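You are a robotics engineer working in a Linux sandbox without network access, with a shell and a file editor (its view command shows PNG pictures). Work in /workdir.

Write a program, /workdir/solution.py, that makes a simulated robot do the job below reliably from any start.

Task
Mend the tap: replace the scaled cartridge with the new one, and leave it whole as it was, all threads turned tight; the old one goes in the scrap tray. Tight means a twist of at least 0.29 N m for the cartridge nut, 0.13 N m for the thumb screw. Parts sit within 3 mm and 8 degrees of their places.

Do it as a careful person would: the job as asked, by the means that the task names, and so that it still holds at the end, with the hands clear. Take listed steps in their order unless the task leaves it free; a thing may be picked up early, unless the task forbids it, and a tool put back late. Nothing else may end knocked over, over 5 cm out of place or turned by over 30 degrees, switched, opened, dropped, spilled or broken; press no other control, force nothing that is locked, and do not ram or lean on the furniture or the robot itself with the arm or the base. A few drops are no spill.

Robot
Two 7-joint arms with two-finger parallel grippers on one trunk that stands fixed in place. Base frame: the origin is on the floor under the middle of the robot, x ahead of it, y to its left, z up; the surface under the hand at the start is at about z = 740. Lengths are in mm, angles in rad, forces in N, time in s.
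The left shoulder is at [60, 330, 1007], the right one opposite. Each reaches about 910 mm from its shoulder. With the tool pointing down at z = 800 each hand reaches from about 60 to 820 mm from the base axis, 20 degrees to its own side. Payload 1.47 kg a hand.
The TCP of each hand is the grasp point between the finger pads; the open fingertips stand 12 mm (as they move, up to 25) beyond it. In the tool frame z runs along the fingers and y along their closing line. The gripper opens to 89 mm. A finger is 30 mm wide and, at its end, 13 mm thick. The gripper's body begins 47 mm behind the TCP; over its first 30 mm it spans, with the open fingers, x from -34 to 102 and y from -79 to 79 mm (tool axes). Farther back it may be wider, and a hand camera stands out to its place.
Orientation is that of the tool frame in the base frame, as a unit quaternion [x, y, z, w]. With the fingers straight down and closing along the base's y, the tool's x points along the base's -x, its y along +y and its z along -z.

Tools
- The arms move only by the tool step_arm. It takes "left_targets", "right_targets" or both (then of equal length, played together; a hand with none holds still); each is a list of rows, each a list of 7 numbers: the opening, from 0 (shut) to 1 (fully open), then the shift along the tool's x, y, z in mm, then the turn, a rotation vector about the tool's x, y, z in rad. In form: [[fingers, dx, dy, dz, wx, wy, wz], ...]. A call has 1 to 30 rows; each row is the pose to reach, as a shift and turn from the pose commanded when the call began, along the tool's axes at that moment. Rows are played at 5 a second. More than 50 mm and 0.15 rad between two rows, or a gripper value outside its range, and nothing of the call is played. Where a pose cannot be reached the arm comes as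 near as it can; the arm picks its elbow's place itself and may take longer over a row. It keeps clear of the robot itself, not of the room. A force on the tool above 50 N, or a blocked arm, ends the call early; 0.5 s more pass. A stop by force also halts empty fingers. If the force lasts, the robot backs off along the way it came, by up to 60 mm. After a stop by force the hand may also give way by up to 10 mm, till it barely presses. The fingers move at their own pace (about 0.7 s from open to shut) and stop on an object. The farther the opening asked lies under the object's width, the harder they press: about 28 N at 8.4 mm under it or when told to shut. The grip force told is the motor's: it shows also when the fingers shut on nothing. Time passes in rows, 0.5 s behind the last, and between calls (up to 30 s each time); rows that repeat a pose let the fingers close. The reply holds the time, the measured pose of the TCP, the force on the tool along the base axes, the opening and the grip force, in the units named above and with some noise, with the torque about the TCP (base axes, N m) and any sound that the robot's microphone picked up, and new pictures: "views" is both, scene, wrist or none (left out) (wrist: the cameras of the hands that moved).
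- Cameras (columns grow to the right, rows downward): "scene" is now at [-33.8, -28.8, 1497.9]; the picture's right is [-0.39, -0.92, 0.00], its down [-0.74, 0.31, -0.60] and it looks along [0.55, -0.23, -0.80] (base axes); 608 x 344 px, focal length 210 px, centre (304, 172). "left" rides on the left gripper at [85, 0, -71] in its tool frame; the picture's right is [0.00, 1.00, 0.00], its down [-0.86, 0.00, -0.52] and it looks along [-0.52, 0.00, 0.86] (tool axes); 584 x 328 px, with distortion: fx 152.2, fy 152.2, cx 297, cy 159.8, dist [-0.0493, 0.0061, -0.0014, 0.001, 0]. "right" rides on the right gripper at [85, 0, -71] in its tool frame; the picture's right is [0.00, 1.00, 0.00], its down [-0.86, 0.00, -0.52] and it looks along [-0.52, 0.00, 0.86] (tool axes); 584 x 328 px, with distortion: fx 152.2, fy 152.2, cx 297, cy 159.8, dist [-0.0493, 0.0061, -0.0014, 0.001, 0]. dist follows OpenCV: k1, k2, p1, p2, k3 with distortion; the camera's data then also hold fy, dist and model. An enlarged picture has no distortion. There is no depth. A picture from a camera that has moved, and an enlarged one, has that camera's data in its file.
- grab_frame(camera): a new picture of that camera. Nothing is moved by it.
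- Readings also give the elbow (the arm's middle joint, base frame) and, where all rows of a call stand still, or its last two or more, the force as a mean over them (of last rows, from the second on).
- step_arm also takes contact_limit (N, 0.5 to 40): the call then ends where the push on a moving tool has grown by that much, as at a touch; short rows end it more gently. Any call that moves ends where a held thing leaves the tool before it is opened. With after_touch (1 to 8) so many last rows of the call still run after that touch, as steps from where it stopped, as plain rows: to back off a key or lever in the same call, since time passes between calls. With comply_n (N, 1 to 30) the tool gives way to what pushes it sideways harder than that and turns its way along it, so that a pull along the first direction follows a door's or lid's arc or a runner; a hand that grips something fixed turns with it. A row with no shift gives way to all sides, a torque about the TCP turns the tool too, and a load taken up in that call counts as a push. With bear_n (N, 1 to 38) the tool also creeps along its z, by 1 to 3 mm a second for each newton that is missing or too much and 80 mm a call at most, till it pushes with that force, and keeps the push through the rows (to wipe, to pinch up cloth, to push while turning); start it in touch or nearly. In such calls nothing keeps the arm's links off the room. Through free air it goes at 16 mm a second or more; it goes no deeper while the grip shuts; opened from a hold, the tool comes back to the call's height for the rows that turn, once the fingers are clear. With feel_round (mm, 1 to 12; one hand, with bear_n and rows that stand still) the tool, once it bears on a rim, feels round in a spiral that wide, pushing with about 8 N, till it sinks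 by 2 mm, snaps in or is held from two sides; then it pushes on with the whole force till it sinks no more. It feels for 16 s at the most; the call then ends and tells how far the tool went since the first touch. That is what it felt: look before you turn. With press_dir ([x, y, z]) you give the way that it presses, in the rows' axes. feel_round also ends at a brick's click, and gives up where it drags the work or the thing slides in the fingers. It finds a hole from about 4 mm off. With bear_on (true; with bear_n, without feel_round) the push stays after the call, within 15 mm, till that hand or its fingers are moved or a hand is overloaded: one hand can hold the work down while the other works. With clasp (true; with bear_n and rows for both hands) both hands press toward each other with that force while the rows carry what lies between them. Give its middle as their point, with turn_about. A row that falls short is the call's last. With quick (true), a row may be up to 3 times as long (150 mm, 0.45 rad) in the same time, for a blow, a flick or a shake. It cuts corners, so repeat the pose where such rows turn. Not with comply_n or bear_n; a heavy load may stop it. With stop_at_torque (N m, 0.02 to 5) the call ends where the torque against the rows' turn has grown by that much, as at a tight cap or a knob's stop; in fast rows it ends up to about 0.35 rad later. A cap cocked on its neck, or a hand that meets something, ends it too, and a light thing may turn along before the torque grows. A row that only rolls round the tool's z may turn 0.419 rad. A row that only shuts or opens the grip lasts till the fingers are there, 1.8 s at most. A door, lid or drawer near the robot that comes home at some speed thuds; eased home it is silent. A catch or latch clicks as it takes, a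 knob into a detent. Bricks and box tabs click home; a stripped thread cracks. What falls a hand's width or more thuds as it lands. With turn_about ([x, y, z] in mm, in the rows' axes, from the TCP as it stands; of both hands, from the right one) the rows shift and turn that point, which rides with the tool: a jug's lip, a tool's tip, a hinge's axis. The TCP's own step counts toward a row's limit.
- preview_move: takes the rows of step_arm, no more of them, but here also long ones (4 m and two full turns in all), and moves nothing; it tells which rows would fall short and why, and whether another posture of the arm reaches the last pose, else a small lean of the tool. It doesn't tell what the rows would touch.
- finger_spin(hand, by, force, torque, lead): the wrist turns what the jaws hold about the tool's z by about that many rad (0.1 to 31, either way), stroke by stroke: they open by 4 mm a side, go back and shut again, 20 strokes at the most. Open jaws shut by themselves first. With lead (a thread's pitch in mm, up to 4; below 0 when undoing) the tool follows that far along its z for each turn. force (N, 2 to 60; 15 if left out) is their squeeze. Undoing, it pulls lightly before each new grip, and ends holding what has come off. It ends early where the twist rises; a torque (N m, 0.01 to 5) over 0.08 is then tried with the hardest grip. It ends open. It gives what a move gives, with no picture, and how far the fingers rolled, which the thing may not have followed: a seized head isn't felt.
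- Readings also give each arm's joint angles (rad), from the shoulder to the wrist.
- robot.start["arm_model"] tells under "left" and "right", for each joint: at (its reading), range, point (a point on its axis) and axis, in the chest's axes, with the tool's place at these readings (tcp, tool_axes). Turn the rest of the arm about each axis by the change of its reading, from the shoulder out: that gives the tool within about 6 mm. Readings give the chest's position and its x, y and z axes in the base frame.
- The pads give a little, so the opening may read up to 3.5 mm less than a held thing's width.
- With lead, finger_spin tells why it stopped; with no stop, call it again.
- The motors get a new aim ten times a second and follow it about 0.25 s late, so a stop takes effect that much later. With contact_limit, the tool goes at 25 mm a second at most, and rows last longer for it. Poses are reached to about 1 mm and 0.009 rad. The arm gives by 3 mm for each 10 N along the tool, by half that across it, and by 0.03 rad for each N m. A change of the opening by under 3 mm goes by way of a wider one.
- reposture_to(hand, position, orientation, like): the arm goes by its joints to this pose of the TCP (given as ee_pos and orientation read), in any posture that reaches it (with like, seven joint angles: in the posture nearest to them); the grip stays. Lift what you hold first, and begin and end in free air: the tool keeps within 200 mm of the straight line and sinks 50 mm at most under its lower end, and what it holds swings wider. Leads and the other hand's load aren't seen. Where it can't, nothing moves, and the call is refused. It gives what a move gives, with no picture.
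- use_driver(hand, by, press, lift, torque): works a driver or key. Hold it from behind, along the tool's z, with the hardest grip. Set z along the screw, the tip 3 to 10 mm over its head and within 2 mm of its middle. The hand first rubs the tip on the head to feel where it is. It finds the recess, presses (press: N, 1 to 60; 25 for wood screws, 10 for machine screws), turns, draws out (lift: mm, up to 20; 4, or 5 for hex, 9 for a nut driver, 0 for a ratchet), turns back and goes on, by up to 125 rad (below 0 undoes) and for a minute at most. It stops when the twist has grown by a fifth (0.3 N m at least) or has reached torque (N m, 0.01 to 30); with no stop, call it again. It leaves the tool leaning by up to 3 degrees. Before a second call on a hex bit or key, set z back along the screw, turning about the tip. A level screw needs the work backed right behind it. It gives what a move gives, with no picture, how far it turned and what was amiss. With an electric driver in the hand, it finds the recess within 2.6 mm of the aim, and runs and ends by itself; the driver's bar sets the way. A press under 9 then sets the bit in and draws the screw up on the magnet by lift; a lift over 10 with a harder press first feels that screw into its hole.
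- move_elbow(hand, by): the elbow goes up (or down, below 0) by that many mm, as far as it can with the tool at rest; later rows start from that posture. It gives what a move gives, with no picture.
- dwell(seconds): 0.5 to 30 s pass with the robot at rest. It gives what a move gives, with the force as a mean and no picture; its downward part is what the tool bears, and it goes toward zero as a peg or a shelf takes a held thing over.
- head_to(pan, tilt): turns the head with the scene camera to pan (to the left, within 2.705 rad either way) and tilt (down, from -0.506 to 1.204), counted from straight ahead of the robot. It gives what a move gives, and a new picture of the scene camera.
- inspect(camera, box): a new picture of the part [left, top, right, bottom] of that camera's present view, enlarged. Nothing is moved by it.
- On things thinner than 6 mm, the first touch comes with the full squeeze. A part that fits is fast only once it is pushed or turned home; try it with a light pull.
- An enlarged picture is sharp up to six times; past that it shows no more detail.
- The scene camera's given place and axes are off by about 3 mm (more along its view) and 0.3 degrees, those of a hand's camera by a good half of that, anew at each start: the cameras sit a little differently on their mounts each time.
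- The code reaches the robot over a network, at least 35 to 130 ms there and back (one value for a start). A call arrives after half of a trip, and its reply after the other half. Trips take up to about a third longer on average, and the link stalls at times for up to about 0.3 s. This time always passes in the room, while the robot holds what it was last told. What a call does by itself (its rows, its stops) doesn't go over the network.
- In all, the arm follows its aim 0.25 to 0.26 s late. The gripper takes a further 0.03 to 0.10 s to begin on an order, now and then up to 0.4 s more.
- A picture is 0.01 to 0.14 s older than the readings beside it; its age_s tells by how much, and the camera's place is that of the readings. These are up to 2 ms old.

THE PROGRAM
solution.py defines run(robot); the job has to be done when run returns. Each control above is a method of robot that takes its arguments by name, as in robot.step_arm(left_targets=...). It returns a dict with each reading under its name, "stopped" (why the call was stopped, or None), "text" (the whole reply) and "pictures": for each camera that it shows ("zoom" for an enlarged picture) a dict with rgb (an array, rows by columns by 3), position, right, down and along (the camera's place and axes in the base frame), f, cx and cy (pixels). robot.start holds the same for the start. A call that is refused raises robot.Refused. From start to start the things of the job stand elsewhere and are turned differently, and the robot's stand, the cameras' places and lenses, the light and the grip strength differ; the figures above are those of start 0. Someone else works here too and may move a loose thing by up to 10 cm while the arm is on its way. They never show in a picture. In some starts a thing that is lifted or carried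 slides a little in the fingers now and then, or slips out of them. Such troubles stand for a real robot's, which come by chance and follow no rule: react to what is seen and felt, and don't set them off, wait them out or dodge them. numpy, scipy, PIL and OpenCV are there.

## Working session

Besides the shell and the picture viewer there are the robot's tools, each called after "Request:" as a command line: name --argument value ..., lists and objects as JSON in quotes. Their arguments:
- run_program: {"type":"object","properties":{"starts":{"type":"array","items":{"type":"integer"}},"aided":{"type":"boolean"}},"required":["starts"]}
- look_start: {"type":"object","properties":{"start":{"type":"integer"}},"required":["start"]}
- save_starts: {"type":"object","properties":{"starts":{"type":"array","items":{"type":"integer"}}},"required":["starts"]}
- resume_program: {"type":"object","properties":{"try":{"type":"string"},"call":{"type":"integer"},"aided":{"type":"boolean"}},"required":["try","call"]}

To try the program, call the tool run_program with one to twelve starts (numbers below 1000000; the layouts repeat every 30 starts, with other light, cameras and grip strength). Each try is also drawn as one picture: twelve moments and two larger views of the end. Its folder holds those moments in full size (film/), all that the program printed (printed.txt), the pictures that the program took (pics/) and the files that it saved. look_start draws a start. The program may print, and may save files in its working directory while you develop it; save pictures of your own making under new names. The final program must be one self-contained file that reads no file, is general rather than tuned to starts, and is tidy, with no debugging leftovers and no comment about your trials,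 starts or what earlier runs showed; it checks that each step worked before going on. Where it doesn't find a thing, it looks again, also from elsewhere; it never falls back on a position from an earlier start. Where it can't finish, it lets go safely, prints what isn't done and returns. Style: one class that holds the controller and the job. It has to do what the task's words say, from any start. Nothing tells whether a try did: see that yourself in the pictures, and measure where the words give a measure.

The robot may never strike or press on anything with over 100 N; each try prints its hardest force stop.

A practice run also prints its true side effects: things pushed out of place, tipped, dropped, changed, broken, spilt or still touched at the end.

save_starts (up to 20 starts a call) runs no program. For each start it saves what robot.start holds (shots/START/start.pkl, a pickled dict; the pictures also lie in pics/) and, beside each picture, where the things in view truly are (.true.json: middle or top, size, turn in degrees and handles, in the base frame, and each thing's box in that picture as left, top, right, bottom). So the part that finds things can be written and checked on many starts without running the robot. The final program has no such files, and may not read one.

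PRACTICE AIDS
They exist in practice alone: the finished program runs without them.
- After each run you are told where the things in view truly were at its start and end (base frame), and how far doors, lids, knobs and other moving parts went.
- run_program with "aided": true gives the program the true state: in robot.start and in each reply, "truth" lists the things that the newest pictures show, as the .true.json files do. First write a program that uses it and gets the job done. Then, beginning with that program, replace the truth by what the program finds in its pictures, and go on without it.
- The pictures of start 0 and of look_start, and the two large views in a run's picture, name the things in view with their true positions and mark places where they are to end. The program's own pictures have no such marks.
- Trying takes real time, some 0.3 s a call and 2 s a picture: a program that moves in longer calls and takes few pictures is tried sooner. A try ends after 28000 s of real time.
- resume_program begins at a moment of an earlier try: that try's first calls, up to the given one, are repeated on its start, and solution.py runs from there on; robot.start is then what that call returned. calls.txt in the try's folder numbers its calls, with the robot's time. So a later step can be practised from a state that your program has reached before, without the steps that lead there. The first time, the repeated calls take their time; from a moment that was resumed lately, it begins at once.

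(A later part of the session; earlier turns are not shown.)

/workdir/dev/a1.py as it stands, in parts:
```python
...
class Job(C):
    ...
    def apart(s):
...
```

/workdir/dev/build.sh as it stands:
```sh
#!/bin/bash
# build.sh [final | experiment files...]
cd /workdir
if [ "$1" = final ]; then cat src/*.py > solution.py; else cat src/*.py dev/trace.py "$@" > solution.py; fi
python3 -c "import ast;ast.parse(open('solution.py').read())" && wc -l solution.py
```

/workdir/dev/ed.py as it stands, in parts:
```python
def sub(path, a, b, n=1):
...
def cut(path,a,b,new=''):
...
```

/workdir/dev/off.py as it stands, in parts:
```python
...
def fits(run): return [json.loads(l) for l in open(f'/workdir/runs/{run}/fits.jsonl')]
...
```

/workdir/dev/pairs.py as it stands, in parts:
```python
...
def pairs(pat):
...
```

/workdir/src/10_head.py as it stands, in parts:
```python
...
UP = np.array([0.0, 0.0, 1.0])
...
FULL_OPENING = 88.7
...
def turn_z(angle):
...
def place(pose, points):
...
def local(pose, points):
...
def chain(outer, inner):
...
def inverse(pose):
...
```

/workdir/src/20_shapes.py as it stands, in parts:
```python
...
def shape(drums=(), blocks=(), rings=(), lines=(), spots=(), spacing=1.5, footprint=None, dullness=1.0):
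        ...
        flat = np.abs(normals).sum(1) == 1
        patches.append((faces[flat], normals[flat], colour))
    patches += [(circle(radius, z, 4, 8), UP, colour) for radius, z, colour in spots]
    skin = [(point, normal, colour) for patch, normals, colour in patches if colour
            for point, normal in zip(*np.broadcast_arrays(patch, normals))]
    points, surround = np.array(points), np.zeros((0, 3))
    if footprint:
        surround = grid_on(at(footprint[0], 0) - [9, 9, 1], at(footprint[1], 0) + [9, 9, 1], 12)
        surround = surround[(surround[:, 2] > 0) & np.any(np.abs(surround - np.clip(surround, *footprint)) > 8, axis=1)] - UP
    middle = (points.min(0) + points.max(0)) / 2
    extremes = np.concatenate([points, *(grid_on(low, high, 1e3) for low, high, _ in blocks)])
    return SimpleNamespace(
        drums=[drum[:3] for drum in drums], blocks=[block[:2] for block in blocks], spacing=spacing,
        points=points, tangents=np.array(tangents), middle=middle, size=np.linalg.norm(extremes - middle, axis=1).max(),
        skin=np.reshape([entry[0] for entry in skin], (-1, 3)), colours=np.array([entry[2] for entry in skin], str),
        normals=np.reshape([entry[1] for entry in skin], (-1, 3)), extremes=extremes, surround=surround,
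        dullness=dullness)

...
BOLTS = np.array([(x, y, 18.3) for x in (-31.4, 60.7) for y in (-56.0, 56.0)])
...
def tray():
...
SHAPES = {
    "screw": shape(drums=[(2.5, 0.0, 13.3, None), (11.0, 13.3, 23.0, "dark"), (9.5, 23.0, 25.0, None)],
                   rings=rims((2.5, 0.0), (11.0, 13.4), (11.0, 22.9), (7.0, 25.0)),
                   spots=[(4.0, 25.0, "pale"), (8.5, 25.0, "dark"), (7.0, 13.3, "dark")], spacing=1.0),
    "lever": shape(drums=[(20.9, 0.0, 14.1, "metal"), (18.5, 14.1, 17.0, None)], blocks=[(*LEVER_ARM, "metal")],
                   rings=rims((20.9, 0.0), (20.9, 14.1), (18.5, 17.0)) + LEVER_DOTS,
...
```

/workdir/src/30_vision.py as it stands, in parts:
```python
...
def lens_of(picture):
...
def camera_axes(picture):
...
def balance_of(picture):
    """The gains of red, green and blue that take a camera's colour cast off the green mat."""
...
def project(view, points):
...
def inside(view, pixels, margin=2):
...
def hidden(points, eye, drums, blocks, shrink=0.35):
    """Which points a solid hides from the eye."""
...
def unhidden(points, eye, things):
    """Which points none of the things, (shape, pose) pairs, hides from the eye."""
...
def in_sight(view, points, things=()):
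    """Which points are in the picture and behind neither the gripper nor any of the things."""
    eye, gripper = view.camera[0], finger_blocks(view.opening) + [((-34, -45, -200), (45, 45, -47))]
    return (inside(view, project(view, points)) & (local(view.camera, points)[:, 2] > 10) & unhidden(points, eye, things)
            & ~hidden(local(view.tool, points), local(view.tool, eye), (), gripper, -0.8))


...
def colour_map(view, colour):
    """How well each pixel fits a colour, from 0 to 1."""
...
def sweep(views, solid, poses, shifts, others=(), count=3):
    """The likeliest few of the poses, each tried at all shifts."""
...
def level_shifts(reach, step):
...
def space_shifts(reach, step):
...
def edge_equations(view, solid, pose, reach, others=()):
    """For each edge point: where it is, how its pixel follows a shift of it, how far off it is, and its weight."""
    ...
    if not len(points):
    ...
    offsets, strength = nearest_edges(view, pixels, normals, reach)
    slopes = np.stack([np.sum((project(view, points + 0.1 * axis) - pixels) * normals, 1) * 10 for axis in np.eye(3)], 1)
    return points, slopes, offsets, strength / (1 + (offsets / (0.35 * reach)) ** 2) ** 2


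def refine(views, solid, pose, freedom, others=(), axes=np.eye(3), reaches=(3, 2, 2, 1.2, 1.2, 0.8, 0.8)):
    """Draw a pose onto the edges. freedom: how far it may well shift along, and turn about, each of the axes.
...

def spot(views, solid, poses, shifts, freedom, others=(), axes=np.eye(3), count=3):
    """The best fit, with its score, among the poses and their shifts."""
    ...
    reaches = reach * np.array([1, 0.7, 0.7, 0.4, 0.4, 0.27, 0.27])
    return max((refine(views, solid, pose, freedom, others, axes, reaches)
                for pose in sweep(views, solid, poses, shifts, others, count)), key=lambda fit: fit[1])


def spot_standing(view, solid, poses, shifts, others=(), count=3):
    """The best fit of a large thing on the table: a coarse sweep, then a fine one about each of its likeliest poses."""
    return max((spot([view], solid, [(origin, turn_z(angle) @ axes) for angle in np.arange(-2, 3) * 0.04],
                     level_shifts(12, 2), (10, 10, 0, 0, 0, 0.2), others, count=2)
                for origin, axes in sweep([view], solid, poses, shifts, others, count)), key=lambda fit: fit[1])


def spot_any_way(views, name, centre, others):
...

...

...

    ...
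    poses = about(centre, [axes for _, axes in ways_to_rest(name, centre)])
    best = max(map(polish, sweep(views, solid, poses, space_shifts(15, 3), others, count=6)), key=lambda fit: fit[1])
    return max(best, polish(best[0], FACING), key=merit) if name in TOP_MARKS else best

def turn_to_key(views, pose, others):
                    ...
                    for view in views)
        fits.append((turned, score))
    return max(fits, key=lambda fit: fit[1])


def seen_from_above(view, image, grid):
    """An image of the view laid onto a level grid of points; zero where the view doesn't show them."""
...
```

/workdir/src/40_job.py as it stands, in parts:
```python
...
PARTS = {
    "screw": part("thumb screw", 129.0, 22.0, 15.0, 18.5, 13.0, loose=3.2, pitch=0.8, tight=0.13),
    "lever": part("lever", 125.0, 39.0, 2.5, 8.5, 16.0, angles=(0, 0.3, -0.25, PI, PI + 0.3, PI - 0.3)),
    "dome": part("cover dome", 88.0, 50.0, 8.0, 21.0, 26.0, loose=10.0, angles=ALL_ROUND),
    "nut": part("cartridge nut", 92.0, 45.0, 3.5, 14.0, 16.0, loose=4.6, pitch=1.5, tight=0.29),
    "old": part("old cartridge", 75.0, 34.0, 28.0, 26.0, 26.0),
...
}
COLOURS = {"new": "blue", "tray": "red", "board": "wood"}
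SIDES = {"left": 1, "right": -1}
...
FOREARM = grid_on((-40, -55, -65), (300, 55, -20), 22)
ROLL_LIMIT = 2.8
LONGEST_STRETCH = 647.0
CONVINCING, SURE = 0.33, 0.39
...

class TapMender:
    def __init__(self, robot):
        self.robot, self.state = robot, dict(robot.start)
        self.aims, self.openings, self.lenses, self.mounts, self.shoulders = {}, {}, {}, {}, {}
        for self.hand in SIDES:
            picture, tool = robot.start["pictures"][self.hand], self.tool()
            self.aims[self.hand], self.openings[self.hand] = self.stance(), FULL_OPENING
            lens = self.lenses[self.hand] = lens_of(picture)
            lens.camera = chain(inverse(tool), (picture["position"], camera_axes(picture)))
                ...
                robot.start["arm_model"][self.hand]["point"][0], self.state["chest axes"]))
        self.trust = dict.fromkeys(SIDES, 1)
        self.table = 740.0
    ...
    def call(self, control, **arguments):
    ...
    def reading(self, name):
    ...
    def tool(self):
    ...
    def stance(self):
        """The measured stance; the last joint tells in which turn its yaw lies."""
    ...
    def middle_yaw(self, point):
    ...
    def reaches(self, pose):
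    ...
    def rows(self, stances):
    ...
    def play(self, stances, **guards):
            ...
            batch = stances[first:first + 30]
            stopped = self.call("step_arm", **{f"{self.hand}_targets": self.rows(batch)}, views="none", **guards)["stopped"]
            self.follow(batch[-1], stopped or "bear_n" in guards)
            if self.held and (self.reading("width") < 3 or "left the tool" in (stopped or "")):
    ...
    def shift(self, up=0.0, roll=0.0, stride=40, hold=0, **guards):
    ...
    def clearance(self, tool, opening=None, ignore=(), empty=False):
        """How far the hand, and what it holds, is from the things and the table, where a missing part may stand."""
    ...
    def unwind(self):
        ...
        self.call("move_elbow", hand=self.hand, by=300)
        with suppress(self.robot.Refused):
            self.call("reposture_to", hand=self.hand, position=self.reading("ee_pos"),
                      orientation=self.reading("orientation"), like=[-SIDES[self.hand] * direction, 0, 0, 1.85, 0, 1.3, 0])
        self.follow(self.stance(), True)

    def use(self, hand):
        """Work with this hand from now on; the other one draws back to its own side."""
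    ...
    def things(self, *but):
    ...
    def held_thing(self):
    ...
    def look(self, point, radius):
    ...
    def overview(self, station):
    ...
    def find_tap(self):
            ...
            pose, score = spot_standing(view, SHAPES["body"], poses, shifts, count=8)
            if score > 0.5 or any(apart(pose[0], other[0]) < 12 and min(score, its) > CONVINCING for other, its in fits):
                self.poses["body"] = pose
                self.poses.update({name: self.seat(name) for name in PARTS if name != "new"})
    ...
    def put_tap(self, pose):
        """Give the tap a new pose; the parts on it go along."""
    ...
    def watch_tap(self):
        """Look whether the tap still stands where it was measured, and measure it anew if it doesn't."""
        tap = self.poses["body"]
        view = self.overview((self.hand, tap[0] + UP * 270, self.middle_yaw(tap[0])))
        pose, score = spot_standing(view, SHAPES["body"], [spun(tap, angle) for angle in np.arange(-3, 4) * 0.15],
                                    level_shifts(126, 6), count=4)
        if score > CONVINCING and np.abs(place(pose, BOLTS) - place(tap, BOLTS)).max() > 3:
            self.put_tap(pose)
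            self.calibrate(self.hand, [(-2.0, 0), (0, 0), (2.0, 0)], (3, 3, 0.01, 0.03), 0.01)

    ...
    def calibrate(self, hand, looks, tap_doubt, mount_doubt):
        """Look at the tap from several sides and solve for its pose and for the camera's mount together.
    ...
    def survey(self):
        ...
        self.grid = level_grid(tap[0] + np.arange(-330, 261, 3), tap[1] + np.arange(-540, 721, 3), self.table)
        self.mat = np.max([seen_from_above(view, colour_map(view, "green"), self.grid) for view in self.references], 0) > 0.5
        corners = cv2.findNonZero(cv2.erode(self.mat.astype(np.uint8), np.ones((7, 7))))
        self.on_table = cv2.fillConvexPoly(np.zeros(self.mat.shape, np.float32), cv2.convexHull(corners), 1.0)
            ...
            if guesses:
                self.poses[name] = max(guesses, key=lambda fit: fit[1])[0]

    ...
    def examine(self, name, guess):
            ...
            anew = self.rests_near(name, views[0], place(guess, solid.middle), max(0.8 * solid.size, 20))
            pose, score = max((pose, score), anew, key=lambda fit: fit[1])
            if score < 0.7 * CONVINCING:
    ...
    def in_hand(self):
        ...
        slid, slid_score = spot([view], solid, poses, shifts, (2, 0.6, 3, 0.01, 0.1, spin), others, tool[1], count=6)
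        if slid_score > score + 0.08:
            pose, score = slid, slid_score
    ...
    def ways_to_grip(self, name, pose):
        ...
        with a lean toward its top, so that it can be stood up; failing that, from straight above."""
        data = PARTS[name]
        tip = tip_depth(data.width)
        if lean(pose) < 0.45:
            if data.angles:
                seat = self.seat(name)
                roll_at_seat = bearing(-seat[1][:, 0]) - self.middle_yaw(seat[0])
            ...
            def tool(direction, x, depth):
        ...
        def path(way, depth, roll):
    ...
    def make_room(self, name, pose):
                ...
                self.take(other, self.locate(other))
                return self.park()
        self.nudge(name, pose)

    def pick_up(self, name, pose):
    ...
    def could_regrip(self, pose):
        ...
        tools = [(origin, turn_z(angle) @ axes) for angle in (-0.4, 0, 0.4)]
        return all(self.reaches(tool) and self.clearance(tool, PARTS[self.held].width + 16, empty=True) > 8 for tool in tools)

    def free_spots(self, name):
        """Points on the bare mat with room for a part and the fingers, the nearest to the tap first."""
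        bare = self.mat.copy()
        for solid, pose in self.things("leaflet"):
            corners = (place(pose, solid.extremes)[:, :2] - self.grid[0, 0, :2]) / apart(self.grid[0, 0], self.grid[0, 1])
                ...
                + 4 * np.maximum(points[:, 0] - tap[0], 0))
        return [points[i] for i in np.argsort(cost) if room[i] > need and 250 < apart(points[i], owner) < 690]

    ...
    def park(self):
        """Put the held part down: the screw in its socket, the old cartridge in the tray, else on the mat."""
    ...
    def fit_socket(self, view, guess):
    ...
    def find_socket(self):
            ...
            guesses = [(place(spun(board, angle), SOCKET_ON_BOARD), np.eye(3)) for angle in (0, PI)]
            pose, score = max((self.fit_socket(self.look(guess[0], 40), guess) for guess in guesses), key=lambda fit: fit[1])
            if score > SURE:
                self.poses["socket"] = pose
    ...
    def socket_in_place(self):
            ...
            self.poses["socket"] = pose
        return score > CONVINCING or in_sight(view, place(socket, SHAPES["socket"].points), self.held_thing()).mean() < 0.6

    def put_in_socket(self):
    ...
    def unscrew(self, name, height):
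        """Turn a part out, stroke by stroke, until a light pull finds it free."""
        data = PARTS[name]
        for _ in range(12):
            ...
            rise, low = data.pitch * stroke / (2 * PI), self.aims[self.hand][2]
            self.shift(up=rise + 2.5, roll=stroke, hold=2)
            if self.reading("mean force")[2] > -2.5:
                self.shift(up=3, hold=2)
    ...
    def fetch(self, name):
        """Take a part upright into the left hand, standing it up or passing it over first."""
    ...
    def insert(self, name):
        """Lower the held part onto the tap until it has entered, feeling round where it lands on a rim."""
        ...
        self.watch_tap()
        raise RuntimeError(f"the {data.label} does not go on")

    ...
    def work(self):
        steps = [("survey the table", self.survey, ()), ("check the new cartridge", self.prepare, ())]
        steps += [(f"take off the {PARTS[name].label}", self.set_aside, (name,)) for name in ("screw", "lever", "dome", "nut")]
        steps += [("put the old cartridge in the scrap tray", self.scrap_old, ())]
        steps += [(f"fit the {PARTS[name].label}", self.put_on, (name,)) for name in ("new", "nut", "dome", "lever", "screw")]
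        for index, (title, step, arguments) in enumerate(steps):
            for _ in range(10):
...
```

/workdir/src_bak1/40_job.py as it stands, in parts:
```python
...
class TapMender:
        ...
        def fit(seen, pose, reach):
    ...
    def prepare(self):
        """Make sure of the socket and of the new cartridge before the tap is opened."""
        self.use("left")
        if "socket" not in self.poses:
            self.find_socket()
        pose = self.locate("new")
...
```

```bash
cd /workdir && rm -rf src_bak4 && cp -r src src_bak4 && python3 - <<'EOF'
import sys; sys.path.insert(0,'dev')
from ed import *
sub('j','''        """Turn a part out, stroke by stroke, until a light pull finds it free."""
''','''        """Turn a part out, stroke by stroke. Once it is loose, a light pull takes it off where its thread ends."""
''')
sub('j','''            self.shift(up=rise + 2.5, roll=stroke, hold=2)
''','''            if height > 0.5:
                self.shift(up=2.5)
            self.shift(up=low + rise + 2.5 - self.aims[self.hand][2], roll=stroke, hold=2)
''')
sub('j','''        view = self.overview((self.hand, tap[0] + UP * 270, self.middle_yaw(tap[0])))
''','''        self.use("left")
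        view = self.overview(("left", tap[0] + UP * 270, self.middle_yaw(tap[0])))
''')
sub('j','''place(tap, BOLTS)).max() > 3:
            self.put_tap(pose)
            self.calibrate(self.hand, [''','''place(tap, BOLTS)).max() > 1.8:
            self.put_tap(pose)
            self.calibrate("left", [''')
sub('j','''        data = PARTS[name]
        self.fetch(name)
        self.insert(name)
''','''        data = PARTS[name]
        self.watch_tap()
        self.fetch(name)
        self.insert(name)
''')
sub('j','''        self.park()
        self.watch_tap()
        raise RuntimeError(f"the {data.label} does not go on")''','''        raise RuntimeError(f"the {data.label} does not go on")''')
sub('j','slid_score > score + 0.08','slid_score > score + 0.11')
EOF
grep -n "watch_tap" src/40_job.py
```

```text
305:    def watch_tap(self):
525:            self.watch_tap()
1022:        self.watch_tap()
```

```bash
cd /workdir && dev/build.sh final && awk 'length>120{print FILENAME":"FNR": "length}' src/*.py; python3 - <<'EOF'
import ast,re,collections
s=open('/workdir/solution.py').read(); t=ast.parse(s)
names=collections.Counter(re.findall(r'[A-Za-z_][A-Za-z_0-9]*',s))
print([n for n,c in names.items() if c==1 and any((isinstance(x,(ast.FunctionDef,)) and x.name==n) or (isinstance(x,ast.Name) and x.id==n and isinstance(x.ctx,ast.Store)) or (isinstance(x,ast.arg) and x.arg==n) or (isinstance(x,ast.Attribute) and x.attr==n and isinstance(x.ctx,ast.Store)) for x in ast.walk(t))])
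for f in ast.walk(t):
    if isinstance(f,ast.FunctionDef):
        st={x.id for x in ast.walk(f) if isinstance(x,ast.Name) and isinstance(x.ctx,ast.Store)}|{a.arg for a in f.args.args}
        ld={x.id for x in ast.walk(f) if isinstance(x,ast.Name) and isinstance(x.ctx,ast.Load)}
        if st-ld-{'_','self'}: print(f.name,st-ld-{'_'})
EOF
```

```text
1750 solution.py
src/20_shapes.py:47: 125
src/30_vision.py:102: 121
src/30_vision.py:260: 121
src/40_job.py:138: 124
src/40_job.py:239: 123
src/40_job.py:291: 121
src/40_job.py:389: 125
src/40_job.py:734: 126
src/40_job.py:740: 122
src/40_job.py:746: 132
src/40_job.py:832: 125
src/40_job.py:845: 123
src/40_job.py:1053: 127
src/40_job.py:1055: 126
['__init__', 'run']
```

```bash
cd /workdir && python3 - <<'EOF'
import sys; sys.path.insert(0,'dev')
from ed import *
sub('s','''        surround = surround[(surround[:, 2] > 0) & np.any(np.abs(surround - np.clip(surround, *footprint)) > 8, axis=1)] - UP
''','''        outside = np.any(np.abs(surround - np.clip(surround, *footprint)) > 8, axis=1)
        surround = surround[(surround[:, 2] > 0) & outside] - UP
''')
sub('v','''    return (inside(view, project(view, points)) & (local(view.camera, points)[:, 2] > 10) & unhidden(points, eye, things)
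            & ~hidden(local(view.tool, points), local(view.tool, eye), (), gripper, -0.8))
''','''    framed = inside(view, project(view, points)) & (local(view.camera, points)[:, 2] > 10)
    behind_gripper = hidden(local(view.tool, points), local(view.tool, eye), (), gripper, -0.8)
    return framed & ~behind_gripper & unhidden(points, eye, things)
''')
sub('v','''    slopes = np.stack([np.sum((project(view, points + 0.1 * axis) - pixels) * normals, 1) * 10 for axis in np.eye(3)], 1)
''','''    slopes = np.stack([np.sum((project(view, points + step) - pixels) * normals, 1) for step in np.eye(3) / 10], 1) * 10
''')
sub('j','''            stopped = self.call("step_arm", **{f"{self.hand}_targets": self.rows(batch)}, views="none", **guards)["stopped"]
''','''            targets = {f"{self.hand}_targets": self.rows(batch)}
            stopped = self.call("step_arm", views="none", **targets, **guards)["stopped"]
''')
sub('j','''        with suppress(self.robot.Refused):
            self.call("reposture_to", hand=self.hand, position=self.reading("ee_pos"),
                      orientation=self.reading("orientation"), like=[-SIDES[self.hand] * direction, 0, 0, 1.85, 0, 1.3, 0])
''','''        posture = [-SIDES[self.hand] * direction, 0, 0, 1.85, 0, 1.3, 0]
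        with suppress(self.robot.Refused):
            self.call("reposture_to", hand=self.hand, position=self.reading("ee_pos"),
                      orientation=self.reading("orientation"), like=posture)
''')
sub('j','''            if score > 0.5 or any(apart(pose[0], other[0]) < 12 and min(score, its) > CONVINCING for other, its in fits):
''','''            confirmed = any(apart(pose[0], other[0]) < 12 and min(score, its) > CONVINCING for other, its in fits)
            if score > 0.5 or confirmed:
''')
sub('j','''        self.mat = np.max([seen_from_above(view, colour_map(view, "green"), self.grid) for view in self.references], 0) > 0.5
''','''        greens = [seen_from_above(view, colour_map(view, "green"), self.grid) for view in self.references]
        self.mat = np.max(greens, axis=0) > 0.5
''')
sub('j','''        return all(self.reaches(tool) and self.clearance(tool, PARTS[self.held].width + 16, empty=True) > 8 for tool in tools)
''','''        opening = PARTS[self.held].width + 16
        return all(self.reaches(tool) and self.clearance(tool, opening, empty=True) > 8 for tool in tools)
''')
cut('j','''        bare = self.mat.copy()
''','''        return [points[i] for i in np.argsort(cost)''','''        bare, cell = self.mat.astype(np.uint8), apart(self.grid[0, 0], self.grid[0, 1])
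        for solid, pose in self.things("leaflet"):
            corners = (place(pose, solid.extremes)[:, :2] - self.grid[0, 0, :2]) / cell
            cv2.fillConvexPoly(bare, cv2.convexHull(corners.astype(np.int32)), 0)
        room = cv2.distanceTransform(np.pad(bare, 1), cv2.DIST_L2, 5)[1:-1:5, 1:-1:5].ravel() * cell
        points, need = self.grid[::5, ::5].reshape(-1, 3), 52
        owner = self.shoulders["right" if name == "old" else "left"]
        offsets = points - self.poses["body"][0]
        cost = (np.linalg.norm(offsets, axis=1) + 3 * np.maximum(70 - room, 0)
                + 2 * np.maximum(-170 - offsets[:, 0], 0) + 4 * np.maximum(offsets[:, 0], 0))
''')
sub('j','''            pose, score = max((self.fit_socket(self.look(guess[0], 40), guess) for guess in guesses), key=lambda fit: fit[1])
''','''            pose, score = best_of(self.fit_socket(self.look(guess[0], 40), guess) for guess in guesses)
''')
sub('j','''        return score > CONVINCING or in_sight(view, place(socket, SHAPES["socket"].points), self.held_thing()).mean() < 0.6
''','''        shown = in_sight(view, place(socket, SHAPES["socket"].points), self.held_thing()).mean()
        return score > CONVINCING or shown < 0.6
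''')
cut('j','''        steps += [(f"take off the''','''        for index, (title''','''        steps += [(f"take off the {PARTS[name].label}", self.set_aside, (name,)) for name in TAKING_OFF]
        steps += [("put the old cartridge in the scrap tray", self.scrap_old, ())]
        steps += [(f"fit the {PARTS[name].label}", self.put_on, (name,)) for name in ("new", *TAKING_OFF[::-1])]
''')
sub('j','''COLOURS = {"new"''','''TAKING_OFF = ("screw", "lever", "dome", "nut")
COLOURS = {"new"''')
# best_of
sub('v','''def spot(views,''','''def best_of(fits):
    """The one with the highest score among (pose, score) pairs."""
    return max(fits, key=lambda fit: fit[1])


def spot(views,''')
sub('v','''    return max((refine(views, solid, pose, freedom, others, axes, reaches)
                for pose in sweep(views, solid, poses, shifts, others, count)), key=lambda fit: fit[1])
''','''    return best_of(refine(views, solid, pose, freedom, others, axes, reaches)
                   for pose in sweep(views, solid, poses, shifts, others, count))
''')
sub('v','''    return max((spot([view], solid, [(origin, turn_z(angle) @ axes) for angle in np.arange(-2, 3) * 0.04],
                     level_shifts(12, 2), (10, 10, 0, 0, 0, 0.2), others, count=2)
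                for origin, axes in sweep([view], solid, poses, shifts, others, count)), key=lambda fit: fit[1])
''','''    return best_of(spot([view], solid, [(origin, turn_z(angle) @ axes) for angle in np.arange(-2, 3) * 0.04],
                        level_shifts(12, 2), (10, 10, 0, 0, 0, 0.2), others, count=2)
                   for origin, axes in sweep([view], solid, poses, shifts, others, count))
''')
sub('v','''    best = max(map(polish, sweep(views, solid, poses, space_shifts(15, 3), others, count=6)), key=lambda fit: fit[1])
''','''    best = best_of(map(polish, sweep(views, solid, poses, space_shifts(15, 3), others, count=6)))
''')
sub('v','''        fits.append((turned, score))
    return max(fits, key=lambda fit: fit[1])
''','''        fits.append((turned, score))
    return best_of(fits)
''')
sub('j','''max(guesses, key=lambda fit: fit[1])[0]''','''best_of(guesses)[0]''')
sub('j','''max((pose, score), anew, key=lambda fit: fit[1])''','''best_of([(pose, score), anew])''')
cut('j','''        for self.hand in SIDES:
''','''        self.trust =''','''        for hand in SIDES:
            self.hand = hand
            picture = robot.start["pictures"][hand]
            self.aims[hand], self.openings[hand] = self.stance(), FULL_OPENING
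            lens = self.lenses[hand] = lens_of(picture)
            lens.camera = chain(inverse(self.tool()), (picture["position"], camera_axes(picture)))
            lens.balance = balance_of(picture)
            self.mounts[hand] = np.r_[lens.camera[0], 0, 0, 0]
            self.shoulders[hand] = np.add(self.state["chest position"], np.dot(
                robot.start["arm_model"][hand]["point"][0], self.state["chest axes"]))
''')
sub('j','''class TapMender:
    def __init__''','''class TapMender:
    """Takes the tap apart from the top, swaps the cartridge and builds it up again.

    The left hand does the work and the right one takes the old cartridge to the tray. Each part is measured
    before it is gripped, in the fingers and after it is let go; a step that fails is begun again from what is seen.
    """

    def __init__''')
EOF
dev/build.sh final && awk 'length>120{print FILENAME":"FNR": "length}' src/*.py; grep -n "self.table = 740" src/40_job.py
```

```text
1771 solution.py
76:        self.table = 740.0
```

```bash
cd /workdir && python3 - <<'EOF'
import sys; sys.path.insert(0,'dev')
from ed import *
sub('j','self.table = 740.0','self.table = ROUGH_TABLE_HEIGHT')
sub('j','ROLL_LIMIT = 2.8\n','ROUGH_TABLE_HEIGHT = 740.0\nROLL_LIMIT = 2.8\n')
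EOF
dev/build.sh
```

```text
1858 solution.py
```

Request:
run_program --starts '[2000,2001,2002,2003,2004,2005,2006,2007,2008,2009,2010,2011]' --aided false

```text
start 2000: the program ran to its end; ended at 703 s after 371 calls; force stops 0; side effects: none; picture: runs/032_start2000/film.png
truly, at the start (base frame, mm): new cartridge middle [415.0, 33.0, 764.0], turned 0.0 degrees; tap lever middle [413.0, -50.0, 873.0], turned -90.0 degrees; cover dome middle [447.0, -50.0, 846.0], turned -90.0 degrees; thumb screw middle [447.0, -50.0, 881.0], turned -90.0 degrees; scrap top [464.0, -306.0, 744.0], turned -107.0 degrees; scrap tray middle [464.0, -306.0, 755.0], turned -107.0 degrees; mixer tap middle [412.0, -50.0, 790.0], turned -90.0 degrees; tap kit board middle [325.0, 183.0, 754.0], turned -87.0 degrees; tap leaflet middle [656.0, -90.0, 873.0], turned -93.0 degrees
truly, at the end (base frame, mm): new cartridge middle [446.0, -49.0, 848.0], turned -90.0 degrees; tap lever middle [413.0, -49.0, 873.0], turned -90.0 degrees; cover dome middle [447.0, -49.0, 846.0], turned -90.0 degrees; thumb screw middle [447.0, -49.0, 881.0], turned 112.0 degrees; scaled cartridge middle [464.0, -308.0, 777.0], turned -83.0 degrees; scrap top [464.0, -306.0, 744.0], turned -107.0 degrees; clip pack middle [362.0, 540.0, 749.0], turned -86.0 degrees; olive pack middle [472.0, 540.0, 749.0], turned -86.0 degrees; scrap tray middle [464.0, -306.0, 755.0], turned -107.0 degrees; brown site box right inner wall middle [354.0, 649.0, 741.0], turned to 0.0 degrees (shut 90.0, open 0.0); brown site box right wall top middle [354.0, 678.0, 741.0], turned to 0.0 degrees (shut 90.0, open 0.0); tap kit board middle [325.0, 183.0, 754.0], turned -87.0 degrees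; brown site box right outer wall middle [354.0, 707.0, 741.0], turned to 0.0 degrees (shut 90.0, open 0.0)
truly, parts that move: brown site box right inner wall turns from 90 (shut) to 0 (open) degrees: 0 at the start, 0 to 0 on the way, 0 at the end; brown site box right wall top turns from 90 (shut) to 0 (open) degrees: 0 at the start, 0 to 0 on the way, 0 at the end; brown site box right outer wall turns from 90 (shut) to 0 (open) degrees: 0 at the start, 0 to 0 on the way, 0 at the end
The tap is mended.
t 703 cpu 68 pics 69

start 2001: the program ran to its end; ended at 647 s after 353 calls; force stops 0; side effects: none; picture: runs/032_start2001/film.png
truly, at the start (base frame, mm): new cartridge middle [464.0, 352.0, 773.0], turned -15.0 degrees; tap lever middle [463.0, 0.0, 873.0], turned -90.0 degrees; cover dome middle [497.0, 0.0, 846.0], turned -90.0 degrees; thumb screw middle [497.0, 0.0, 881.0], turned -90.0 degrees; scrap top [513.0, -173.0, 744.0], turned -113.0 degrees; tap kit board middle [387.0, 226.0, 754.0], turned -91.0 degrees; mixer tap middle [462.0, 0.0, 790.0], turned -90.0 degrees; scrap tray middle [513.0, -173.0, 755.0], turned -113.0 degrees
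truly, at the end (base frame, mm): new cartridge middle [495.0, 1.0, 848.0], turned -90.0 degrees; tap lever middle [462.0, 1.0, 873.0], turned -90.0 degrees; cover dome middle [497.0, 0.0, 846.0], turned -90.0 degrees; thumb screw middle [497.0, 0.0, 881.0], turned 90.0 degrees; scaled cartridge middle [514.0, -175.0, 777.0], turned -88.0 degrees; scrap top [513.0, -173.0, 744.0], turned -113.0 degrees; clip pack middle [412.0, 590.0, 749.0], turned -86.0 degrees; tap kit board middle [387.0, 226.0, 754.0], turned -91.0 degrees; olive pack middle [522.0, 590.0, 749.0], turned -86.0 degrees; brown site box right inner wall middle [404.0, 699.0, 741.0], turned to 0.0 degrees (shut 90.0, open 0.0)
truly, parts that move: brown site box right inner wall turns from 90 (shut) to 0 (open) degrees: 0 at the start, 0 to 0 on the way, 0 at the end; brown site box right wall top turns from 90 (shut) to 0 (open) degrees: 0 at the start, 0 to 0 on the way, 0 at the end; brown site box right outer wall turns from 90 (shut) to 0 (open) degrees: 0 at the start, 0 to 0 on the way, 0 at the end; brown site box right back ear turns from 90 (shut) to 0 (open) degrees: 0 at the start, 0 to 0 on the way, 0 at the end; brown site box right front ear turns from 90 (shut) to 0 (open) degrees: -0 at the start, -0 to -0 on the way, -0 at the end; brown site box right lid wing turns from 90 (shut) to 0 (open) degrees: 0 at the start, 0 to 0 on the way, 0 at the end
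The tap is mended.
t 647 cpu 61 pics 65

start 2002: the program ran to its end; ended at 1047 s after 561 calls; force stops 0; side effects: mt nut on the floor; picture: runs/032_start2002/film.png
truly, at the start (base frame, mm): new cartridge middle [466.0, 87.0, 787.0], turned 119.0 degrees; tap lever middle [513.0, -100.0, 873.0], turned -90.0 degrees; cover dome middle [547.0, -100.0, 846.0], turned -90.0 degrees; thumb screw middle [547.0, -100.0, 881.0], turned -90.0 degrees; scrap top [607.0, -336.0, 744.0], turned -102.0 degrees; tap kit board middle [514.0, 183.0, 754.0], turned -109.0 degrees; mixer tap middle [512.0, -100.0, 790.0], turned -90.0 degrees
truly, at the end (base frame, mm): new cartridge middle [546.0, -100.0, 848.0], turned -93.0 degrees; tap lever middle [378.0, 0.0, 747.0], turned -80.0 degrees; cartridge nut middle [538.0, -117.0, 23.0], turned 82.0 degrees; cover dome middle [442.0, -235.0, 758.0], turned -94.0 degrees; thumb screw middle [455.0, 127.0, 769.0], turned -9.0 degrees; scaled cartridge middle [607.0, -345.0, 777.0], turned -87.0 degrees; scrap top [607.0, -336.0, 744.0], turned -102.0 degrees; clip pack middle [462.0, 490.0, 749.0], turned -86.0 degrees; brown site box right inner wall middle [454.0, 599.0, 741.0], turned to 0.0 degrees (shut 90.0, open 0.0); brown site box right wall top middle [454.0, 628.0, 741.0], turned to 0.0 degrees (shut 90.0, open 0.0); brown site box right front ear middle [372.0, 662.0, 741.0], turned to -0.0 degrees (shut 90.0, open 0.0); olive pack middle [572.0, 490.0, 749.0], turned -86.0 degrees; brown site box right outer wall middle [454.0, 657.0, 741.0], turned to 0.0 degrees (shut 90.0, open 0.0)
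truly, parts that move: brown site box right inner wall turns from 90 (shut) to 0 (open) degrees: 0 at the start, 0 to 0 on the way, 0 at the end; brown site box right wall top turns from 90 (shut) to 0 (open) degrees: 0 at the start, 0 to 0 on the way, 0 at the end; brown site box right front ear turns from 90 (shut) to 0 (open) degrees: -0 at the start, -0 to -0 on the way, -0 at the end; brown site box right outer wall turns from 90 (shut) to 0 (open) degrees: 0 at the start, 0 to 0 on the way, 0 at the end
Trying to fit the cartridge nut: the cartridge nut slipped out of the fingers.
Trying to fit the cartridge nut: the cartridge nut was not found.
Trying to fit the cartridge nut: the cartridge nut was not found.
Trying to fit the cartridge nut: the cartridge nut was not found.
Trying to fit the cartridge nut: the cartridge nut was not found.
Trying to fit the cartridge nut: the cartridge nut was not found.
Trying to fit the cartridge nut: the cartridge nut was not found.
Trying to fit the cartridge nut: the cartridge nut was not found.
Trying to fit the cartridge nut: the cartridge nut was not found.
Trying to fit the cartridge nut: the cartridge nut was not found.
Not done: fit the cartridge nut; fit the cover dome; fit the lever; fit the thumb screw.
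t 1048 cpu 336 pics 265

start 2003: the program ran to its end; ended at 686 s after 373 calls; force stops 0; side effects: none; picture: runs/032_start2003/film.png
truly, at the start (base frame, mm): new cartridge middle [436.0, 253.0, 773.0], turned -140.0 degrees; tap lever middle [513.0, -100.0, 873.0], turned -90.0 degrees; cover dome middle [547.0, -100.0, 846.0], turned -90.0 degrees; thumb screw middle [547.0, -100.0, 881.0], turned -90.0 degrees; scrap top [567.0, -293.0, 744.0], turned -84.0 degrees; tap kit board middle [442.0, 120.0, 754.0], turned -99.0 degrees; mixer tap middle [512.0, -100.0, 790.0], turned -90.0 degrees
truly, at the end (base frame, mm): new cartridge middle [545.0, -100.0, 848.0], turned -89.0 degrees; tap lever middle [513.0, -98.0, 873.0], turned -95.0 degrees; cover dome middle [547.0, -100.0, 846.0], turned -90.0 degrees; thumb screw middle [547.0, -100.0, 881.0], turned 109.0 degrees; scaled cartridge middle [568.0, -295.0, 777.0], turned -80.0 degrees; scrap top [567.0, -293.0, 744.0], turned -84.0 degrees; clip pack middle [462.0, 490.0, 749.0], turned -86.0 degrees; brown site box right inner wall middle [454.0, 599.0, 741.0], turned to 0.0 degrees (shut 90.0, open 0.0); brown site box right wall top middle [454.0, 628.0, 741.0], turned to 0.0 degrees (shut 90.0, open 0.0); brown site box right front ear middle [373.0, 662.0, 741.0], turned to -0.0 degrees (shut 90.0, open 0.0); olive pack middle [572.0, 490.0, 749.0], turned -86.0 degrees; brown site box right outer wall middle [454.0, 657.0, 741.0], turned to 0.0 degrees (shut 90.0, open 0.0); scrap tray middle [567.0, -293.0, 755.0], turned -84.0 degrees
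truly, parts that move: brown site box right inner wall turns from 90 (shut) to 0 (open) degrees: 0 at the start, 0 to 0 on the way, 0 at the end; brown site box right wall top turns from 90 (shut) to 0 (open) degrees: 0 at the start, 0 to 0 on the way, 0 at the end; brown site box right front ear turns from 90 (shut) to 0 (open) degrees: -0 at the start, -0 to -0 on the way, -0 at the end; brown site box right outer wall turns from 90 (shut) to 0 (open) degrees: 0 at the start, 0 to 0 on the way, 0 at the end; brown site box right back ear turns from 90 (shut) to 0 (open) degrees: 0 at the start, 0 to 0 on the way, 0 at the end
Trying to fit the new cartridge: the new cartridge slipped out of the fingers.
The tap is mended.
t 686 cpu 72 pics 73

start 2004: the program ran to its end; ended at 676 s after 376 calls; force stops 0; side effects: none; picture: runs/032_start2004/film.png
truly, at the start (base frame, mm): new cartridge middle [547.0, 147.0, 757.0], turned 12.0 degrees; tap lever middle [463.0, 50.0, 873.0], turned -90.0 degrees; cover dome middle [497.0, 50.0, 846.0], turned -90.0 degrees; thumb screw middle [497.0, 50.0, 881.0], turned -90.0 degrees; scrap top [531.0, -145.0, 744.0], turned -58.0 degrees; mixer tap middle [462.0, 50.0, 790.0], turned -90.0 degrees; scrap tray middle [531.0, -145.0, 755.0], turned -58.0 degrees; tap kit board middle [474.0, 297.0, 754.0], turned -76.0 degrees
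truly, at the end (base frame, mm): new cartridge middle [496.0, 50.0, 848.0], turned -91.0 degrees; tap lever middle [463.0, 50.0, 873.0], turned -91.0 degrees; cover dome middle [497.0, 50.0, 846.0], turned -89.0 degrees; thumb screw middle [497.0, 50.0, 881.0], turned 161.0 degrees; scaled cartridge middle [535.0, -155.0, 777.0], turned -86.0 degrees; scrap top [531.0, -145.0, 744.0], turned -58.0 degrees; tap kit board middle [474.0, 297.0, 754.0], turned -76.0 degrees; clip pack middle [412.0, 640.0, 749.0], turned -86.0 degrees; olive pack middle [522.0, 640.0, 749.0], turned -86.0 degrees
The tap is mended.
t 676 cpu 70 pics 69

start 2005: the program ran to its end; ended at 647 s after 352 calls; force stops 0; side effects: none; picture: runs/032_start2005/film.png
truly, at the start (base frame, mm): new cartridge middle [404.0, 153.0, 787.0], turned -43.0 degrees; tap lever middle [413.0, -50.0, 873.0], turned -90.0 degrees; cover dome middle [447.0, -50.0, 846.0], turned -90.0 degrees; thumb screw middle [447.0, -50.0, 881.0], turned -90.0 degrees; scrap top [459.0, -266.0, 744.0], turned -78.0 degrees; tap kit board middle [392.0, 202.0, 754.0], turned -95.0 degrees; mixer tap middle [412.0, -50.0, 790.0], turned -90.0 degrees; scrap tray middle [459.0, -266.0, 755.0], turned -78.0 degrees; tap leaflet middle [659.0, -68.0, 873.0], turned -86.0 degrees
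truly, at the end (base frame, mm): new cartridge middle [445.0, -49.0, 848.0], turned -91.0 degrees; tap lever middle [413.0, -49.0, 873.0], turned -91.0 degrees; cover dome middle [447.0, -50.0, 846.0], turned -90.0 degrees; thumb screw middle [447.0, -50.0, 881.0], turned 144.0 degrees; scaled cartridge middle [457.0, -265.0, 777.0], turned -98.0 degrees; scrap top [459.0, -266.0, 744.0], turned -78.0 degrees; clip pack middle [362.0, 540.0, 749.0], turned -86.0 degrees; olive pack middle [472.0, 540.0, 749.0], turned -86.0 degrees; scrap tray middle [459.0, -266.0, 755.0], turned -78.0 degrees; brown site box right inner wall middle [354.0, 649.0, 741.0], turned to 0.0 degrees (shut 90.0, open 0.0); brown site box right wall top middle [354.0, 678.0, 741.0], turned to 0.0 degrees (shut 90.0, open 0.0); tap kit board middle [392.0, 202.0, 754.0], turned -95.0 degrees; brown site box right outer wall middle [354.0, 707.0, 741.0], turned to 0.0 degrees (shut 90.0, open 0.0)
truly, parts that move: brown site box right inner wall turns from 90 (shut) to 0 (open) degrees: 0 at the start, 0 to 0 on the way, 0 at the end; brown site box right wall top turns from 90 (shut) to 0 (open) degrees: 0 at the start, 0 to 0 on the way, 0 at the end; brown site box right outer wall turns from 90 (shut) to 0 (open) degrees: 0 at the start, 0 to 0 on the way, 0 at the end
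The tap is mended.
t 647 cpu 58 pics 62

start 2006: the program ran to its end; ended at 611 s after 344 calls; force stops 0; side effects: none; picture: runs/032_start2006/film.png
truly, at the start (base frame, mm): new cartridge middle [536.0, 302.0, 773.0], turned 115.0 degrees; tap lever middle [413.0, 0.0, 873.0], turned -90.0 degrees; cover dome middle [447.0, 0.0, 846.0], turned -90.0 degrees; thumb screw middle [447.0, 0.0, 881.0], turned -90.0 degrees; scrap top [461.0, -163.0, 744.0], turned -101.0 degrees; scrap tray middle [461.0, -163.0, 755.0], turned -101.0 degrees; mixer tap middle [412.0, 0.0, 790.0], turned -90.0 degrees; tap kit board middle [393.0, 283.0, 754.0], turned -84.0 degrees; tap leaflet middle [691.0, 1.0, 873.0], turned -88.0 degrees
truly, at the end (base frame, mm): new cartridge middle [446.0, 0.0, 848.0], turned -92.0 degrees; tap lever middle [413.0, 1.0, 873.0], turned -92.0 degrees; cover dome middle [447.0, 0.0, 846.0], turned -90.0 degrees; thumb screw middle [447.0, 0.0, 881.0], turned 175.0 degrees; scaled cartridge middle [461.0, -165.0, 777.0], turned -86.0 degrees; scrap top [461.0, -163.0, 744.0], turned -101.0 degrees; clip pack middle [362.0, 590.0, 749.0], turned -86.0 degrees; tap kit board middle [393.0, 283.0, 754.0], turned -84.0 degrees; olive pack middle [472.0, 590.0, 749.0], turned -86.0 degrees; brown site box right inner wall middle [354.0, 699.0, 741.0], turned to 0.0 degrees (shut 90.0, open 0.0)
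truly, parts that move: brown site box right inner wall turns from 90 (shut) to 0 (open) degrees: 0 at the start, 0 to 0 on the way, 0 at the end
The tap is mended.
t 611 cpu 54 pics 61

start 2007: the program ran to its end; ended at 640 s after 342 calls; force stops 0; side effects: none; picture: runs/032_start2007/film.png
truly, at the start (base frame, mm): new cartridge middle [520.0, 234.0, 787.0], turned -104.0 degrees; tap lever middle [513.0, -50.0, 873.0], turned -90.0 degrees; cover dome middle [547.0, -50.0, 846.0], turned -90.0 degrees; thumb screw middle [547.0, -50.0, 881.0], turned -90.0 degrees; scrap top [585.0, -226.0, 744.0], turned -96.0 degrees; tap kit board middle [512.0, 181.0, 754.0], turned -82.0 degrees; mixer tap middle [512.0, -50.0, 790.0], turned -90.0 degrees; scrap tray middle [585.0, -226.0, 755.0], turned -96.0 degrees
truly, at the end (base frame, mm): new cartridge middle [546.0, -50.0, 848.0], turned -91.0 degrees; tap lever middle [513.0, -50.0, 873.0], turned -91.0 degrees; cover dome middle [547.0, -49.0, 846.0], turned -90.0 degrees; thumb screw middle [547.0, -49.0, 881.0], turned 97.0 degrees; scaled cartridge middle [584.0, -227.0, 777.0], turned -96.0 degrees; scrap top [585.0, -226.0, 744.0], turned -96.0 degrees; clip pack middle [462.0, 540.0, 749.0], turned -86.0 degrees; brown site box right inner wall middle [454.0, 649.0, 741.0], turned to 0.0 degrees (shut 90.0, open 0.0); olive pack middle [572.0, 540.0, 749.0], turned -86.0 degrees
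truly, parts that move: brown site box right inner wall turns from 90 (shut) to 0 (open) degrees: 0 at the start, 0 to 0 on the way, 0 at the end; brown site box right wall top turns from 90 (shut) to 0 (open) degrees: 0 at the start, 0 to 0 on the way, 0 at the end
The tap is mended.
t 640 cpu 59 pics 64

start 2008: the program ran to its end; ended at 757 s after 389 calls; force stops 0; side effects: none; picture: runs/032_start2008/film.png
truly, at the start (base frame, mm): new cartridge middle [461.0, 379.0, 787.0], turned 18.0 degrees; tap lever middle [513.0, 100.0, 873.0], turned -90.0 degrees; cover dome middle [547.0, 100.0, 846.0], turned -90.0 degrees; thumb screw middle [547.0, 100.0, 881.0], turned -90.0 degrees; scrap top [584.0, -155.0, 744.0], turned -115.0 degrees; mixer tap middle [512.0, 100.0, 790.0], turned -90.0 degrees
truly, at the end (base frame, mm): new cartridge middle [545.0, 100.0, 848.0], turned -89.0 degrees; tap lever middle [513.0, 100.0, 873.0], turned -89.0 degrees; cover dome middle [547.0, 100.0, 846.0], turned 86.0 degrees; thumb screw middle [547.0, 100.0, 881.0], turned 143.0 degrees; scaled cartridge middle [582.0, -155.0, 777.0], turned -84.0 degrees; scrap top [584.0, -155.0, 744.0], turned -115.0 degrees; tap kit board middle [492.0, 340.0, 754.0], turned -98.0 degrees
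truly, parts that move: brown site box right inner wall turns from 90 (shut) to 0 (open) degrees: 0 at the start, 0 to 0 on the way, 0 at the end
Trying to take off the cartridge nut: the cartridge nut slipped out of the fingers.
Trying to fit the new cartridge: the new cartridge slipped out of the fingers.
The tap is mended.
t 757 cpu 106 pics 86

start 2009: the program ran to its end; ended at 679 s after 368 calls; force stops 0; side effects: none; picture: runs/032_start2009/film.png
truly, at the start (base frame, mm): new cartridge middle [461.0, 379.0, 787.0], turned 103.0 degrees; tap lever middle [413.0, 100.0, 873.0], turned -90.0 degrees; cover dome middle [447.0, 100.0, 846.0], turned -90.0 degrees; thumb screw middle [447.0, 100.0, 881.0], turned -90.0 degrees; scrap top [469.0, -125.0, 744.0], turned -59.0 degrees; tap kit board middle [426.0, 345.0, 754.0], turned -77.0 degrees; mixer tap middle [412.0, 100.0, 790.0], turned -90.0 degrees; tap leaflet middle [675.0, 148.0, 873.0], turned -91.0 degrees
truly, at the end (base frame, mm): new cartridge middle [447.0, 100.0, 848.0], turned -90.0 degrees; tap lever middle [414.0, 100.0, 873.0], turned -90.0 degrees; cover dome middle [447.0, 100.0, 846.0], turned -91.0 degrees; thumb screw middle [447.0, 100.0, 881.0], turned -171.0 degrees; scaled cartridge middle [469.0, -127.0, 777.0], turned -77.0 degrees; scrap top [469.0, -125.0, 744.0], turned -59.0 degrees; tap kit board middle [426.0, 345.0, 754.0], turned -77.0 degrees; clip pack middle [362.0, 690.0, 749.0], turned -86.0 degrees
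truly, parts that move: brown site box right inner wall turns from 90 (shut) to 0 (open) degrees: 0 at the start, 0 to 0 on the way, 0 at the end
Trying to fit the cartridge nut: the cartridge nut slipped out of the fingers.
The tap is mended.
t 679 cpu 72 pics 74

start 2010: the program ran to its end; ended at 617 s after 348 calls; force stops 0; side effects: none; picture: runs/032_start2010/film.png
truly, at the start (base frame, mm): new cartridge middle [517.0, 55.0, 787.0], turned -41.0 degrees; tap lever middle [513.0, -100.0, 873.0], turned -90.0 degrees; cover dome middle [547.0, -100.0, 846.0], turned -90.0 degrees; thumb screw middle [547.0, -100.0, 881.0], turned -90.0 degrees; scrap top [562.0, -363.0, 744.0], turned -105.0 degrees; tap kit board middle [527.0, 136.0, 754.0], turned -100.0 degrees; mixer tap middle [512.0, -100.0, 790.0], turned -90.0 degrees
truly, at the end (base frame, mm): new cartridge middle [546.0, -99.0, 848.0], turned -88.0 degrees; tap lever middle [513.0, -100.0, 873.0], turned -88.0 degrees; cover dome middle [547.0, -100.0, 846.0], turned -90.0 degrees; thumb screw middle [547.0, -100.0, 881.0], turned 110.0 degrees; scaled cartridge middle [561.0, -364.0, 777.0], turned -89.0 degrees; scrap top [562.0, -363.0, 744.0], turned -105.0 degrees; clip pack middle [462.0, 490.0, 749.0], turned -86.0 degrees; brown site box right inner wall middle [454.0, 599.0, 741.0], turned to 0.0 degrees (shut 90.0, open 0.0); brown site box right wall top middle [454.0, 628.0, 741.0], turned to 0.0 degrees (shut 90.0, open 0.0); brown site box right front ear middle [372.0, 662.0, 741.0], turned to -0.0 degrees (shut 90.0, open 0.0); scrap tray middle [562.0, -363.0, 755.0], turned -105.0 degrees; olive pack middle [572.0, 490.0, 749.0], turned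 -86.0 degrees; brown site box right outer wall middle [454.0, 657.0, 741.0], turned to 0.0 degrees (shut 90.0, open 0.0)
truly, parts that move: brown site box right inner wall turns from 90 (shut) to 0 (open) degrees: 0 at the start, 0 to 0 on the way, 0 at the end; brown site box right wall top turns from 90 (shut) to 0 (open) degrees: 0 at the start, 0 to 0 on the way, 0 at the end; brown site box right front ear turns from 90 (shut) to 0 (open) degrees: -0 at the start, -0 to -0 on the way, -0 at the end; brown site box right outer wall turns from 90 (shut) to 0 (open) degrees: 0 at the start, 0 to 0 on the way, 0 at the end
The tap is mended.
t 617 cpu 58 pics 64

start 2011: the program ran to its end; ended at 600 s after 343 calls; force stops 0; side effects: none; picture: runs/032_start2011/film.png
truly, at the start (base frame, mm): new cartridge middle [623.0, 206.0, 787.0], turned -179.0 degrees; tap lever middle [613.0, -50.0, 873.0], turned -90.0 degrees; cover dome middle [647.0, -50.0, 846.0], turned -90.0 degrees; thumb screw middle [647.0, -50.0, 881.0], turned -90.0 degrees; scrap top [671.0, -237.0, 744.0], turned -107.0 degrees; tap kit board middle [605.0, 182.0, 754.0], turned -60.0 degrees; mixer tap middle [612.0, -50.0, 790.0], turned -90.0 degrees
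truly, at the end (base frame, mm): new cartridge middle [646.0, -50.0, 848.0], turned -92.0 degrees; tap lever middle [613.0, -50.0, 873.0], turned -90.0 degrees; cover dome middle [647.0, -50.0, 846.0], turned -90.0 degrees; thumb screw middle [647.0, -50.0, 881.0], turned 143.0 degrees; scaled cartridge middle [671.0, -235.0, 777.0], turned -97.0 degrees; scrap top [671.0, -237.0, 744.0], turned -107.0 degrees; clip pack middle [562.0, 540.0, 749.0], turned -86.0 degrees
The tap is mended.
t 600 cpu 53 pics 62
```

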